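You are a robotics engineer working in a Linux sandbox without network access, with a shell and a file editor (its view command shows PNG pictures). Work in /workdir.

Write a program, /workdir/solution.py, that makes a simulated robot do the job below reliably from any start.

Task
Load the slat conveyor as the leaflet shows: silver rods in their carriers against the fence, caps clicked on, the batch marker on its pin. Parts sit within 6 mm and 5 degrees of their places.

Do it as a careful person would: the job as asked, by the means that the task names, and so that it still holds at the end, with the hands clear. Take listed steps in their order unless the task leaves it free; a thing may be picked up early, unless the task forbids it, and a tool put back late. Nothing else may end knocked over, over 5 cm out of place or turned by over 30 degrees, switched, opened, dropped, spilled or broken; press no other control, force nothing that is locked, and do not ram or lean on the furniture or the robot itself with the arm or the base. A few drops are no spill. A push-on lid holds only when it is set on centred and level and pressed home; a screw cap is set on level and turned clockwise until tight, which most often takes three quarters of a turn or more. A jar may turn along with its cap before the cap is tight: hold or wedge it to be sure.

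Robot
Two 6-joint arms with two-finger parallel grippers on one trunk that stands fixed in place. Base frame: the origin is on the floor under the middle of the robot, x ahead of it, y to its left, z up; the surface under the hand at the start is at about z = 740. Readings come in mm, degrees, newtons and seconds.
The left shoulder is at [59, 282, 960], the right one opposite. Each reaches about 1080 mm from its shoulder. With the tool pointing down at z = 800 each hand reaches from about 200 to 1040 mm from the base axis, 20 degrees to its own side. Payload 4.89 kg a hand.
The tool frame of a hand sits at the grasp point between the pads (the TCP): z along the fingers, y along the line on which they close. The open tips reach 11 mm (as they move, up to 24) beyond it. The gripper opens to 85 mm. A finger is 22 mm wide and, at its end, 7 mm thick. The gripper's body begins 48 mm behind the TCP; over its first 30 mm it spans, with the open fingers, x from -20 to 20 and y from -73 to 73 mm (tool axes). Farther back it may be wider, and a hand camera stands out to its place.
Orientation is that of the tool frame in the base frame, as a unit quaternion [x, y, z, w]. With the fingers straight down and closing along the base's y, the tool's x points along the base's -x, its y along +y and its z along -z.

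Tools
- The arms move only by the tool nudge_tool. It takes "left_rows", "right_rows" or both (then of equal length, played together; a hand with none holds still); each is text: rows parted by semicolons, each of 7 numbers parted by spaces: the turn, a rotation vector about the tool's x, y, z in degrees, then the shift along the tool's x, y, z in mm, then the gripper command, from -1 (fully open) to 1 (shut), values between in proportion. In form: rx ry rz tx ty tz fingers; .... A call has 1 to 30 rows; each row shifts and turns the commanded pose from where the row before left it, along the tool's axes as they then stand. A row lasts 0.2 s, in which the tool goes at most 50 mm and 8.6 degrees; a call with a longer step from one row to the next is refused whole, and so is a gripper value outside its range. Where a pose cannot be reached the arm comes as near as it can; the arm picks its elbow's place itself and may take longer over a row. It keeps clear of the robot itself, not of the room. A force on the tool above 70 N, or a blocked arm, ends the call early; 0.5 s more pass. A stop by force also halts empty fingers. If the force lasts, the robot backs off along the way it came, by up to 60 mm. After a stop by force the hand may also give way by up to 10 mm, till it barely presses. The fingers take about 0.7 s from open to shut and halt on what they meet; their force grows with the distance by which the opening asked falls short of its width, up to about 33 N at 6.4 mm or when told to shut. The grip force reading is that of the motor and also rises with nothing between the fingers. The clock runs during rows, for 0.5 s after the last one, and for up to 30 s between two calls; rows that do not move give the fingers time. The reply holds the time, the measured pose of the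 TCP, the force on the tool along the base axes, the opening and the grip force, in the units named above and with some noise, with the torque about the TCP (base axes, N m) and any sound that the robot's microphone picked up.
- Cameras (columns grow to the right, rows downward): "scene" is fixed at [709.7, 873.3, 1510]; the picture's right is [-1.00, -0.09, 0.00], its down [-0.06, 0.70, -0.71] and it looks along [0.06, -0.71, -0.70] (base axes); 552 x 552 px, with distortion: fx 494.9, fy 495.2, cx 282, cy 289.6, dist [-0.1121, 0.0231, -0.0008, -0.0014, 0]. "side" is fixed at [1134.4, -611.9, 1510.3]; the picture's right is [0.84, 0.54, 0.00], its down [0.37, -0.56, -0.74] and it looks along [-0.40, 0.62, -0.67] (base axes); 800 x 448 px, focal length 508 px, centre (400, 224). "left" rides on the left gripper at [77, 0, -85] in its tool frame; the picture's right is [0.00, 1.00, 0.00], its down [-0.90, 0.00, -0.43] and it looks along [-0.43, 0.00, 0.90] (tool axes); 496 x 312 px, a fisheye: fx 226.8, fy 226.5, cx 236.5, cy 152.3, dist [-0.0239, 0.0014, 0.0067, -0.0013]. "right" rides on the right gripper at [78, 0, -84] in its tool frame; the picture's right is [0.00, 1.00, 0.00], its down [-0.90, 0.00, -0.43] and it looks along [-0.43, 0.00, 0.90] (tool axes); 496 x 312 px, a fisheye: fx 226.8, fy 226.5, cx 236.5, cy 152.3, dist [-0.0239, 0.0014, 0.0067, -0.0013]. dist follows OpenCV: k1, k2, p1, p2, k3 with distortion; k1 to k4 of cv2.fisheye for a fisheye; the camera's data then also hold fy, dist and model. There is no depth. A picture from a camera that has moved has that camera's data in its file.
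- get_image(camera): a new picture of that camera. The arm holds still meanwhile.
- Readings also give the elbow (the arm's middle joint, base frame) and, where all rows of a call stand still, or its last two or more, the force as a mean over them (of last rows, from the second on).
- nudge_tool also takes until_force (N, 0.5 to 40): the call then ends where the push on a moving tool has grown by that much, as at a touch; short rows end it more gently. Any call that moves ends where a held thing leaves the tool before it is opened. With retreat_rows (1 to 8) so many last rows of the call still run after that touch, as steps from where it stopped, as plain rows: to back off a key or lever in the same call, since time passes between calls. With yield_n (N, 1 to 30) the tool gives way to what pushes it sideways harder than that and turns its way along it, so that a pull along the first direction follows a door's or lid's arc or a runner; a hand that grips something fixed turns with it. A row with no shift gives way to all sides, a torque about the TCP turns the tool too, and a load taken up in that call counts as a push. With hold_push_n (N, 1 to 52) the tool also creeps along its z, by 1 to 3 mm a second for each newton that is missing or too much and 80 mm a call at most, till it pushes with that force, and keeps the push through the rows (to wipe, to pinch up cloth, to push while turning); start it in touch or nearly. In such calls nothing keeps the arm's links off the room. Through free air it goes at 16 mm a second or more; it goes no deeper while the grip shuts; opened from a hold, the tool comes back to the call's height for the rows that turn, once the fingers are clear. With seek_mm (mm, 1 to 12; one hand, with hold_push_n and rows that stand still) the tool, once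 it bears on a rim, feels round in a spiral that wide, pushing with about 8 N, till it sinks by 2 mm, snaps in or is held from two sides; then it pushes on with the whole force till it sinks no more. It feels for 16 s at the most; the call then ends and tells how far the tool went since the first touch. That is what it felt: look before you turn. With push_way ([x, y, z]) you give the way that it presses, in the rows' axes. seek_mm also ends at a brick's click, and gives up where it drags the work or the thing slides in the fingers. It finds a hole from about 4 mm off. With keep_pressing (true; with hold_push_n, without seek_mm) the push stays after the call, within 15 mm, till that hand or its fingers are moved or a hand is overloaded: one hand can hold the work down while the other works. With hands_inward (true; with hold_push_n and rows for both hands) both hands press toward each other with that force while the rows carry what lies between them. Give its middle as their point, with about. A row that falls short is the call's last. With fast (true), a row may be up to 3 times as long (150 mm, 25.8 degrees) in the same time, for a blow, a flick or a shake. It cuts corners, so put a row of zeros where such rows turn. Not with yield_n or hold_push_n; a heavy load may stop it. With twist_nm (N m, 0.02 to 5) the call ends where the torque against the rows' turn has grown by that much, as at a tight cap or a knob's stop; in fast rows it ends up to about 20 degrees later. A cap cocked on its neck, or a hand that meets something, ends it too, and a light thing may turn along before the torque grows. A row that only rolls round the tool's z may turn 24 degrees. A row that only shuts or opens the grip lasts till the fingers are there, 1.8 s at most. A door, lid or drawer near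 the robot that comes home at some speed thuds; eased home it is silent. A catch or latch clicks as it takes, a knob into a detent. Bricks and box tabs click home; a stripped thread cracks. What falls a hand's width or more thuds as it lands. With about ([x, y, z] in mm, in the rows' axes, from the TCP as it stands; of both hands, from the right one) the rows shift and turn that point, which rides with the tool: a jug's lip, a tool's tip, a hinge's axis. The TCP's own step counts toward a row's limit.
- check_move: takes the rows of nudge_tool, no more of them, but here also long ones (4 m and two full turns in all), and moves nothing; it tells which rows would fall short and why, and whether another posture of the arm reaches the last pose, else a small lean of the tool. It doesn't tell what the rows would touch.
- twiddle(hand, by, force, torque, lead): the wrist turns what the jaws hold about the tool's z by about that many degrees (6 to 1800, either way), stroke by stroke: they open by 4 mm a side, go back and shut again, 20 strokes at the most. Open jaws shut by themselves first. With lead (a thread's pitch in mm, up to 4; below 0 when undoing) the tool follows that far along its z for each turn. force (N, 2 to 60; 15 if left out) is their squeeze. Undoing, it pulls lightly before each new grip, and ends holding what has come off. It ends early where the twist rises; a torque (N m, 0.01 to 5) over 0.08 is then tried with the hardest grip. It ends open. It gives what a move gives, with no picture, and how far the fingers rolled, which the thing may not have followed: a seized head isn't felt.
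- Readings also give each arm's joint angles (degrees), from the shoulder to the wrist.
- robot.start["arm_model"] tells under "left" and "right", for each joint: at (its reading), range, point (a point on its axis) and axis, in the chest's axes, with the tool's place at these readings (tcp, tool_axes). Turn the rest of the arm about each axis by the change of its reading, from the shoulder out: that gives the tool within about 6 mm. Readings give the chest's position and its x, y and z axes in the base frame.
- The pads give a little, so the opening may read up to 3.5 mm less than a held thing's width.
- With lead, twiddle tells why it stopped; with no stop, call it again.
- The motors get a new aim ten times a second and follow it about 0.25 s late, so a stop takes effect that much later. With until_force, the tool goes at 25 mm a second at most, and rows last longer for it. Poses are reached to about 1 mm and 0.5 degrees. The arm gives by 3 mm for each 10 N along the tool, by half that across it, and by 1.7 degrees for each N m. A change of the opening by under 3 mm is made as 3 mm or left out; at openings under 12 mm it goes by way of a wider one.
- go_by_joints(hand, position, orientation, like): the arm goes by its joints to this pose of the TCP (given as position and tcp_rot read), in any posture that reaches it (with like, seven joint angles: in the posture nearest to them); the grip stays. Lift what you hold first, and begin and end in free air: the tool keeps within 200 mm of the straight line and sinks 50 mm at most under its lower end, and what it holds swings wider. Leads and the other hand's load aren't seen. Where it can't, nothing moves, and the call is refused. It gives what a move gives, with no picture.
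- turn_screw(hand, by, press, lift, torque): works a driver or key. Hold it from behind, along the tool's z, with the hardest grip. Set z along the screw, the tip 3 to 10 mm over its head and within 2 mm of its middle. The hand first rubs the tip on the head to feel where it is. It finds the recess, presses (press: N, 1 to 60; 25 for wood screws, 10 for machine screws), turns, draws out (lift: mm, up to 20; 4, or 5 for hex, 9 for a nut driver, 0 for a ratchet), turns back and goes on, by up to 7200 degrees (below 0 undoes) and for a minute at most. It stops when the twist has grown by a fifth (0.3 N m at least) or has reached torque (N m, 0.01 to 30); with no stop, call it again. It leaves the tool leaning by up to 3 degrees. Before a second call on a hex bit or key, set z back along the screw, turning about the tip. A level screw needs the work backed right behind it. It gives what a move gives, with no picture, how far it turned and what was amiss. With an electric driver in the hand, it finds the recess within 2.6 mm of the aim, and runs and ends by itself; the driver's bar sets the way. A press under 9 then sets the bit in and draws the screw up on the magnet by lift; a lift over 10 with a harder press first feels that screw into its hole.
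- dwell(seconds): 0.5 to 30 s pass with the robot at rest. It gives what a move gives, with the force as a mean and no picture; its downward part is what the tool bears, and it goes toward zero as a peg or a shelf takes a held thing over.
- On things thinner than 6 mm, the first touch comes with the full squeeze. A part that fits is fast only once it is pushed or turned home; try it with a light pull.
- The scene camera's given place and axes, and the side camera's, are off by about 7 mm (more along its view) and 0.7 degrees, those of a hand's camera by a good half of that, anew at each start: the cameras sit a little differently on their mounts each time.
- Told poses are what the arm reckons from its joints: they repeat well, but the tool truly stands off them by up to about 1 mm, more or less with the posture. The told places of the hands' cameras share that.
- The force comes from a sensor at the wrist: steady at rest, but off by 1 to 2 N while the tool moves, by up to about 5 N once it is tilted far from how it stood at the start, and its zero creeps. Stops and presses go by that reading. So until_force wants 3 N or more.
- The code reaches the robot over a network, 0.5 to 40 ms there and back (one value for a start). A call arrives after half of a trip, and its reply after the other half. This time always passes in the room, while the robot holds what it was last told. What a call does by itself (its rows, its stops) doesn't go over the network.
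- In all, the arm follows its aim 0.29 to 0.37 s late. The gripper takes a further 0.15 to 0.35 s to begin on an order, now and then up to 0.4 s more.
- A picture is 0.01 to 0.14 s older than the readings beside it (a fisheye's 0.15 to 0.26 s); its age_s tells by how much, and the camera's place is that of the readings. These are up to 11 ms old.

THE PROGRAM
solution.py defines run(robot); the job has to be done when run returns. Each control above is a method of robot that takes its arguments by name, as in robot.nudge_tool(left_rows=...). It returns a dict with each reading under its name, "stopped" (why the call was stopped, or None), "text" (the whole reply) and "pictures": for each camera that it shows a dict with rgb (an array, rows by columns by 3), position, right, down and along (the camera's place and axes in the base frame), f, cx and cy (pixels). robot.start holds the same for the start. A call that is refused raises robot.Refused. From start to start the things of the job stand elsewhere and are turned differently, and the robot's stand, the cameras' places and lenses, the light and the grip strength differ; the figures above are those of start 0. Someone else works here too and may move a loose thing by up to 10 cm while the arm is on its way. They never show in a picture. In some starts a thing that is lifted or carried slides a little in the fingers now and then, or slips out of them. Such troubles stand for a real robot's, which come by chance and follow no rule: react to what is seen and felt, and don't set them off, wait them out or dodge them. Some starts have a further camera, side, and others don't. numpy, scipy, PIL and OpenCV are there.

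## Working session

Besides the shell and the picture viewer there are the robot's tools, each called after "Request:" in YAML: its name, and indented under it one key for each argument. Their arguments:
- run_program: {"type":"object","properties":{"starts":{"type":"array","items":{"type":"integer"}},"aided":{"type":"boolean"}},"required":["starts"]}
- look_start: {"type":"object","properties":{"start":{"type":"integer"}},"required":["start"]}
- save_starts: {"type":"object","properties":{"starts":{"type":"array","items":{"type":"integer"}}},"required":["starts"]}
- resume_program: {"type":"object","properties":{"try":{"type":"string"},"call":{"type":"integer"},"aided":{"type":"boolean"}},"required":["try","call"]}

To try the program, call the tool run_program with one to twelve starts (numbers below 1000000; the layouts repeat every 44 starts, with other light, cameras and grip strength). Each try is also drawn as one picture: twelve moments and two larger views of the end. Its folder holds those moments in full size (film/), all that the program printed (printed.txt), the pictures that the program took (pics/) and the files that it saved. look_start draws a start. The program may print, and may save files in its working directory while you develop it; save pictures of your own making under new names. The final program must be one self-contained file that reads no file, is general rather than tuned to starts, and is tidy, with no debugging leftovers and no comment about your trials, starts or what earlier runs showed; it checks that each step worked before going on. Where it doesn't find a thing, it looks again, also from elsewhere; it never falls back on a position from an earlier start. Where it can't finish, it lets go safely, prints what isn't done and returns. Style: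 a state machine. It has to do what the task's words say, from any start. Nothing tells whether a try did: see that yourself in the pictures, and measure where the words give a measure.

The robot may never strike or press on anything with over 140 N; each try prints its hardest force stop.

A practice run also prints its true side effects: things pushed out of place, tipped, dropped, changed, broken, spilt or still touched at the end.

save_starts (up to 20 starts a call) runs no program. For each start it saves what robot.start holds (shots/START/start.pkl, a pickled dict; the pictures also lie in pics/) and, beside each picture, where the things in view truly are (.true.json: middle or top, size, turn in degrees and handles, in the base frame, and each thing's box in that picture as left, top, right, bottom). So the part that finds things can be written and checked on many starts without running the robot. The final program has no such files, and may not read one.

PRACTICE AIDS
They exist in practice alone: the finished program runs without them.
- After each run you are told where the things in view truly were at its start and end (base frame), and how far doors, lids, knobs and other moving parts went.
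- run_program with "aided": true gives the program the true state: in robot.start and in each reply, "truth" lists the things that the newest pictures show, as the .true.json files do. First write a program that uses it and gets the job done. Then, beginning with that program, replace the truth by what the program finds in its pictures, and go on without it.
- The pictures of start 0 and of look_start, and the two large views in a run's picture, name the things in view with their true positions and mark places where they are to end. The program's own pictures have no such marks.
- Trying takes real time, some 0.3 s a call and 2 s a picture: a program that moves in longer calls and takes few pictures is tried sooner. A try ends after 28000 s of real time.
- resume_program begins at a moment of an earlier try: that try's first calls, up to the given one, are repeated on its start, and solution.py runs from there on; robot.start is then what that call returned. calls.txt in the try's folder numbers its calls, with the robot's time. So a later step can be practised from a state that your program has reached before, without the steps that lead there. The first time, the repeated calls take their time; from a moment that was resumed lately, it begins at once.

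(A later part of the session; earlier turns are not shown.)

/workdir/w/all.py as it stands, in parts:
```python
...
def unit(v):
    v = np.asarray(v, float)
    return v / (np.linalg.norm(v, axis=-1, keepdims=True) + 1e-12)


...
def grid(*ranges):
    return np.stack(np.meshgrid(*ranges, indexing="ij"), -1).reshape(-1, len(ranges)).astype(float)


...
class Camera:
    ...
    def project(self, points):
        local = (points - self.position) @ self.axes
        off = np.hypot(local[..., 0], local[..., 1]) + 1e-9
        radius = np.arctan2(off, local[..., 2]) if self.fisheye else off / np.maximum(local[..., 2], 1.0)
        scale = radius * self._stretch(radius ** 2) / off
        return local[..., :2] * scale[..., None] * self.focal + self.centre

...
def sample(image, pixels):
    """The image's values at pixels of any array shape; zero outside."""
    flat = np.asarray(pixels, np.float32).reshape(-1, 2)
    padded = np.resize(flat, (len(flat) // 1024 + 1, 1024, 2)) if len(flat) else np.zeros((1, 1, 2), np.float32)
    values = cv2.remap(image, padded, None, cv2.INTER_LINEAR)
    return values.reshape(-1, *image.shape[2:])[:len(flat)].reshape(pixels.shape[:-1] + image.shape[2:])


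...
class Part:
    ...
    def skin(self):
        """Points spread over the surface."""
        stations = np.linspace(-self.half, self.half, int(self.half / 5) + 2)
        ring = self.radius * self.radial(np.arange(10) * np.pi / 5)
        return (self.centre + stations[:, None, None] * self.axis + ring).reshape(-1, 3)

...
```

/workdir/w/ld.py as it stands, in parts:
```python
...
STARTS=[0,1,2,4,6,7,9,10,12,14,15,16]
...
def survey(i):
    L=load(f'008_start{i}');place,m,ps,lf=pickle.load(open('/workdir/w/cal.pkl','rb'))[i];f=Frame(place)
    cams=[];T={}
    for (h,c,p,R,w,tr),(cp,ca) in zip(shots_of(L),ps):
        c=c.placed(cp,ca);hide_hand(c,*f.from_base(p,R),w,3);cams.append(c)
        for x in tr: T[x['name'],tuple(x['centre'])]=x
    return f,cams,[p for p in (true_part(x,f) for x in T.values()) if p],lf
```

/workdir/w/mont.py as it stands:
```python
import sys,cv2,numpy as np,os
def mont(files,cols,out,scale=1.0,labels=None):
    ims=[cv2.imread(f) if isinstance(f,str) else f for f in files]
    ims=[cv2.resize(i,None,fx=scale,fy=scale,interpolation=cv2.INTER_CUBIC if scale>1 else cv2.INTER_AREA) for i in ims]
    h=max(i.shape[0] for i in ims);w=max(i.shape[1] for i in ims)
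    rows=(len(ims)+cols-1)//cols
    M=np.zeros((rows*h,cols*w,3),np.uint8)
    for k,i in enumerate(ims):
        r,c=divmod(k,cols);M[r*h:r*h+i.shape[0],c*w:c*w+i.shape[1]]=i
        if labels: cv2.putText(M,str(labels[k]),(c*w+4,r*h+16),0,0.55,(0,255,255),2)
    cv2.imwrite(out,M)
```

View /workdir/w/m1.png

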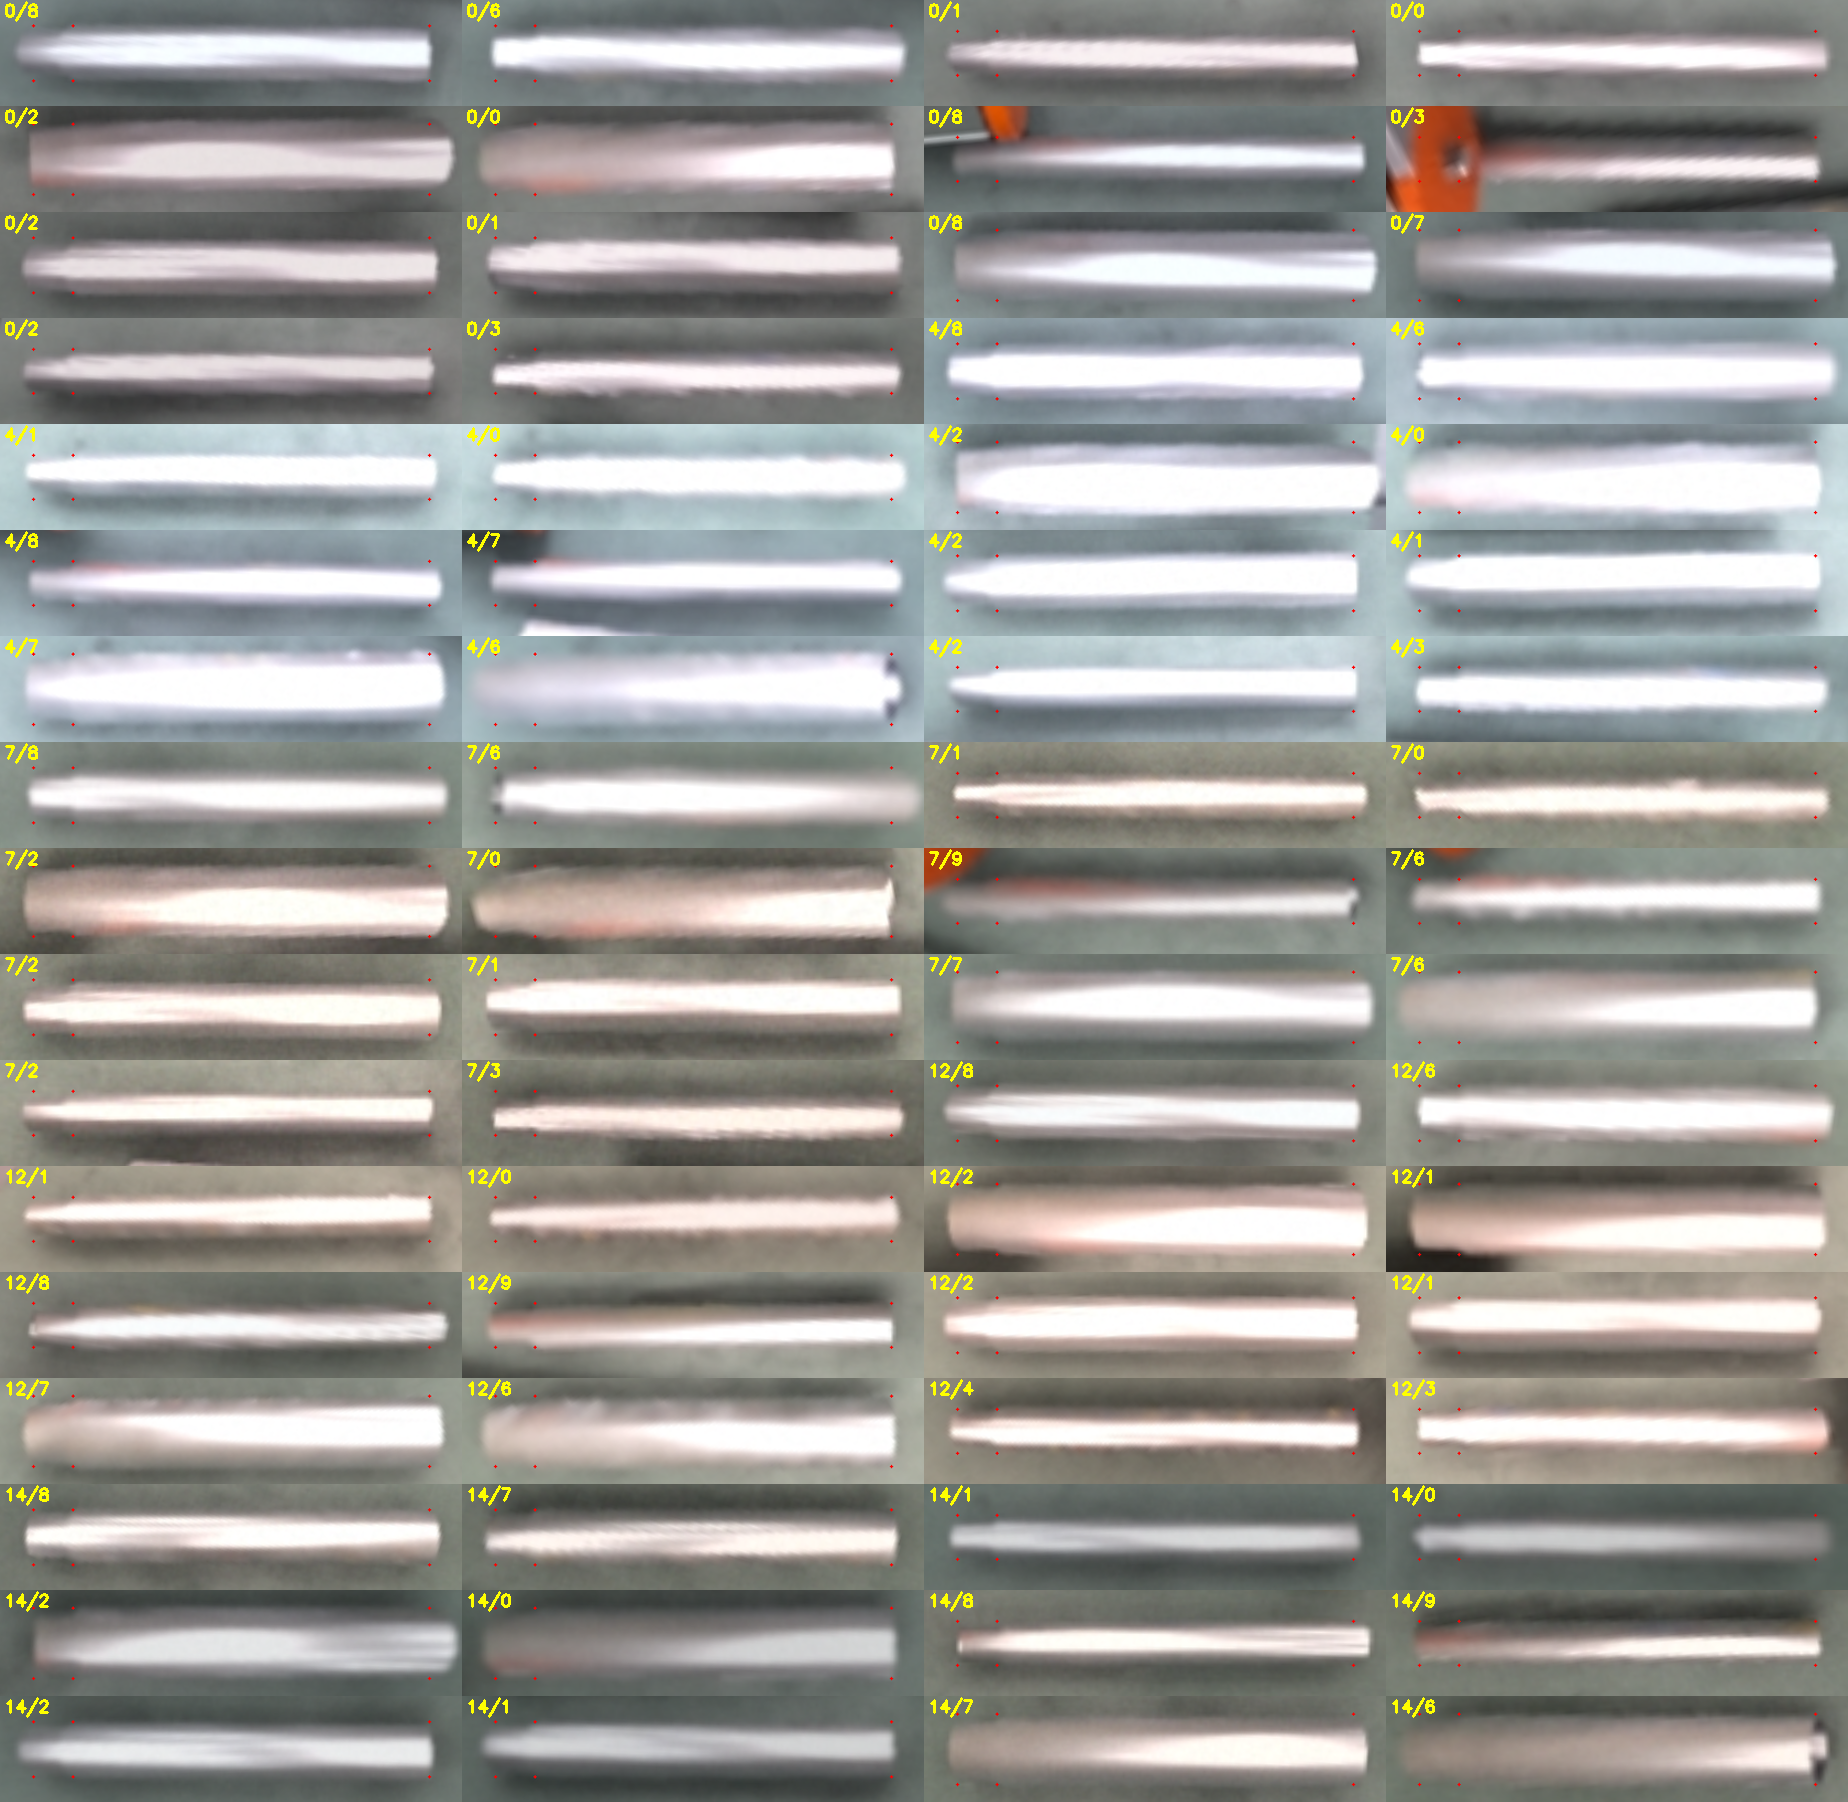

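```bash
cd /workdir/w && cat > r2.py <<'E'
from ld import *
ims=[];lab=[]
for i in (0,4,7,12,14):
    f,cams,T,lf=survey(i)
    for p in T:
        if p.kind!='rod':continue
        sc=[(sample(c.usable,c.project(p.skin())).min()>.5)*1e4/np.linalg.norm(c.position-p.centre) for c in cams]
        for k in np.argsort(sc)[::-1][:2]:
            c=cams[k];b=unit(np.cross(p.axis,p.centre-c.position))
            P=p.centre+np.arange(-105,105,.5)[None,:,None]*p.axis+np.arange(-24,24,.5)[:,None,None]*b
            g=c.rgb.astype(np.float32)+4
            ch=np.log((.7*g[...,0]+.3*g[...,2])/g[...,1])
            im=sample(ch,c.project(P));im=np.clip((im-np.median(im[[0,-1]]))*1000+60,0,255).astype(np.uint8)
            im=cv2.cvtColor(im,cv2.COLOR_GRAY2BGR)
            for s in(-90,-72,90):
                for sg in(-1,1): cv2.circle(im,(int((s+105)*2),int((24+sg*p.radius)*2)),1,(0,0,255),-1)
            ims.append(im);lab.append('%d/%d'%(i,k))
mont(ims[:68],4,'m1.png',1.1,lab)
E
python r2.py
```

```text
(no output)
```

View /workdir/w/m1.png

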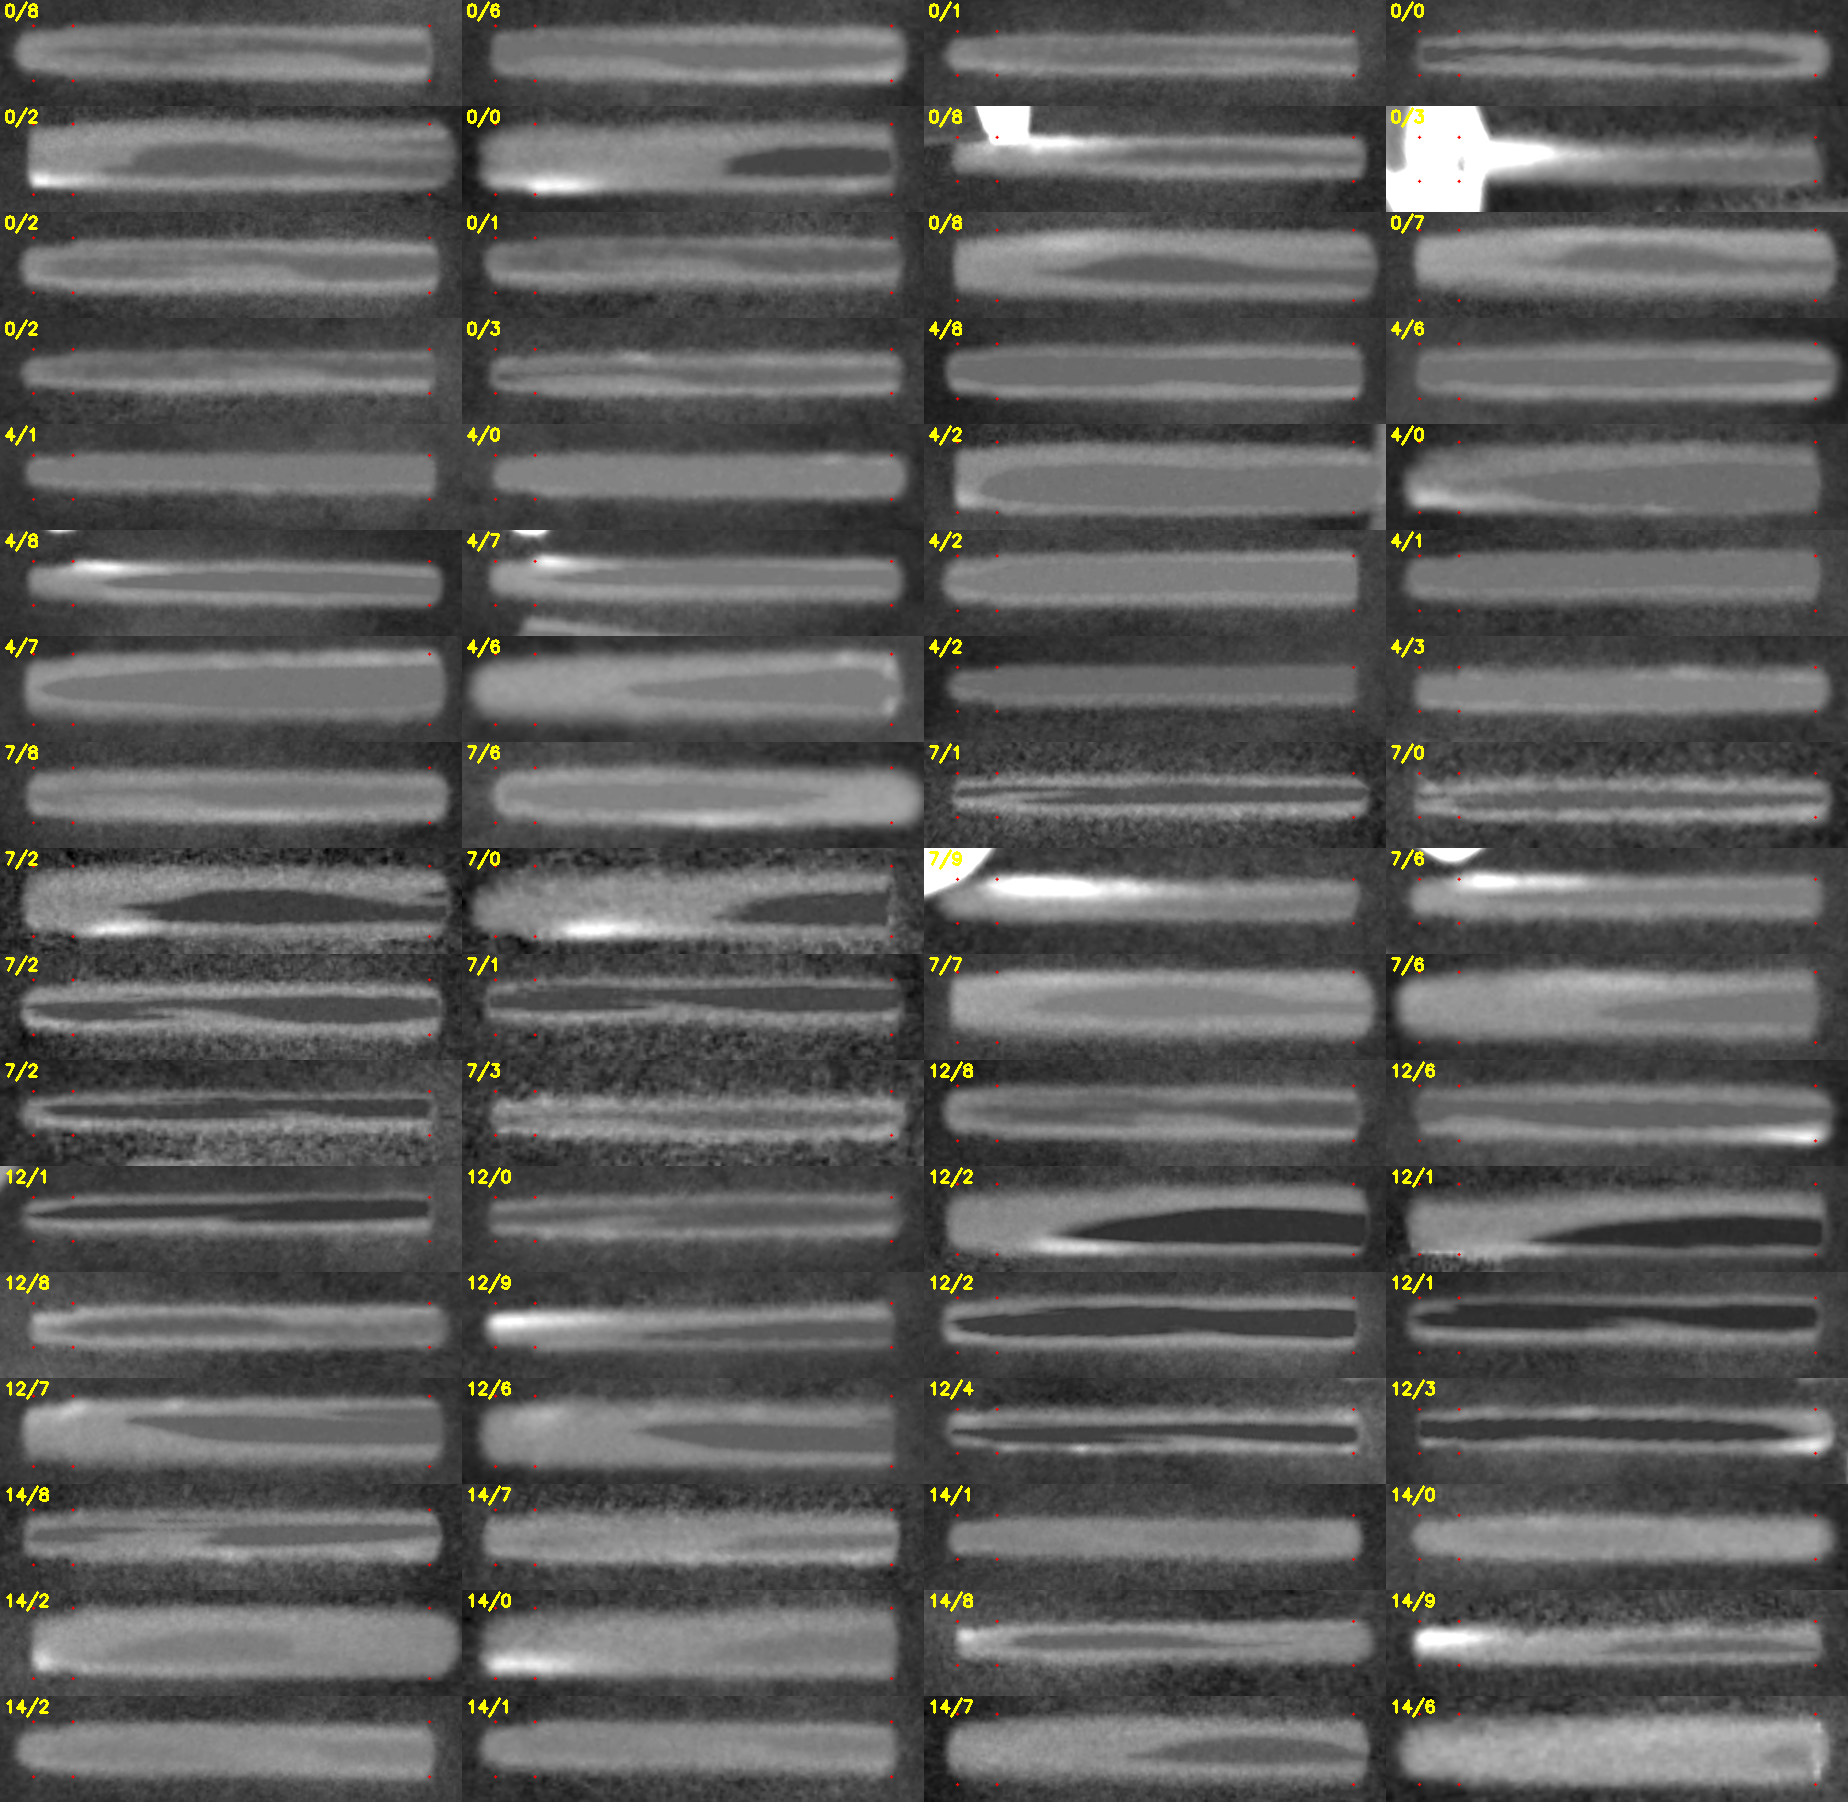

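```bash
cd /workdir/w && cat > r3.py <<'E'
from ld import *
def metal(c):
    g=c.rgb.astype(np.float32)+4
    ch=np.log((.7*g[...,0]+.3*g[...,2])/g[...,1]);L=g.mean(2)
    P=np.c_[grid(np.arange(-290,-70,12),np.arange(-600,600,12)),np.zeros(19*100)]
    uv=c.project(P);uv=uv[sample(c.usable,uv)>.99]
    t=np.median(sample(ch,uv));l=np.percentile(sample(L,uv),70)
    return np.clip(np.maximum((ch-t)/.09,(L/l-1.12)/.3),0,1).astype(np.float32)
W={20:[],25:[],32:[]};AV={20:[],25:[],32:[]}
st=np.arange(-105,105,1.)
for i in STARTS:
    f,cams,T,lf=survey(i)
    M=[metal(c) if k%6<5 else None for k,c in enumerate(cams)]
    for p in T:
        if p.kind!='rod':continue
        for k,c in enumerate(cams):
            if k%6 not in(1,2) or sample(c.usable,c.project(p.skin())).min()<.5 or np.linalg.norm(c.position-p.centre)>330 or abs((c.position-p.centre)@p.axis)>60: continue
            b=unit(np.cross(p.axis,p.centre-c.position))
            P=p.centre+st[None,:,None]*p.axis+np.arange(-22,22.1,.5)[:,None,None]*b
            im=sample(M[k],c.project(P));AV[p.size].append(im)
ims=[]
for s in W:
    m=np.median(AV[s],0);print(s,len(AV[s]));w=m.sum(0)*.5
    print(w[8:45].round(1));print(w[170:205].round(1))
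    ims.append(cv2.resize(cv2.cvtColor((m*255).astype(np.uint8),8),None,fx=8,fy=4))
mont(ims,1,'m1.png')
E
python r3.py
```

```text
20 15
[ 0.4  0.9  1.5  3.1  5.4  8.  10.4 12.3 13.5 14.  14.5 14.8 14.9 15.2 15.4 15.4 15.2 15.7 15.6 16.  16.4 16.5 16.5 16.8 17.6 18.4 18.7 19.2 19.5 19.8 19.9 20.3 20.3 20.3 20.4 20.3 20.5]
[20.9 20.5 20.2 20.  20.  19.9 19.9 20.1 19.9 20.  20.1 20.  20.  20.  20.  19.5 19.1 18.9 19.2 19.  18.8 18.8 18.8 18.6 18.2 17.4 16.1 13.8 10.6  6.9  5.1  2.9  1.3  0.5  0.1]
25 27
[ 1.3  2.9  5.5  9.2 12.9 15.4 17.  17.9 18.5 18.7 18.9 19.1 19.  19.4 19.6 19.7 20.  20.2 20.2 20.1 20.4 20.8 21.4 22.  22.4 23.1 23.5 23.9 24.3 24.1 24.2 24.2 24.1 24.3 24.6 24.6 24.5]
[28.3 28.2 28.  27.9 27.8 27.7 27.7 27.4 27.3 27.3 26.9 27.1 27.  26.9 26.8 26.6 26.4 26.2 26.  25.9 25.4 25.3 25.1 24.9 24.6 23.8 22.4 19.7 15.1  9.9  6.1  3.9  2.9  2.1  1.7]
32 22
[ 0.9  2.1  4.2  7.5 11.9 16.3 20.  22.4 23.5 24.2 24.5 24.7 25.1 25.3 25.6 25.9 26.4 26.3 26.3 26.6 27.  27.3 27.5 28.  28.2 28.5 29.2 29.6 29.8 29.8 29.9 30.2 30.3 30.1 30.3 30.5 30.7]
[31.5 31.6 31.6 31.4 31.3 31.4 31.3 31.3 30.9 30.7 30.9 31.1 31.  30.8 30.7 30.6 30.6 30.6 30.4 30.3 30.3 30.3 30.3 30.1 29.9 29.8 29.3 28.6 27.5 26.  23.9 20.6 15.6 10.4  5.7]
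```

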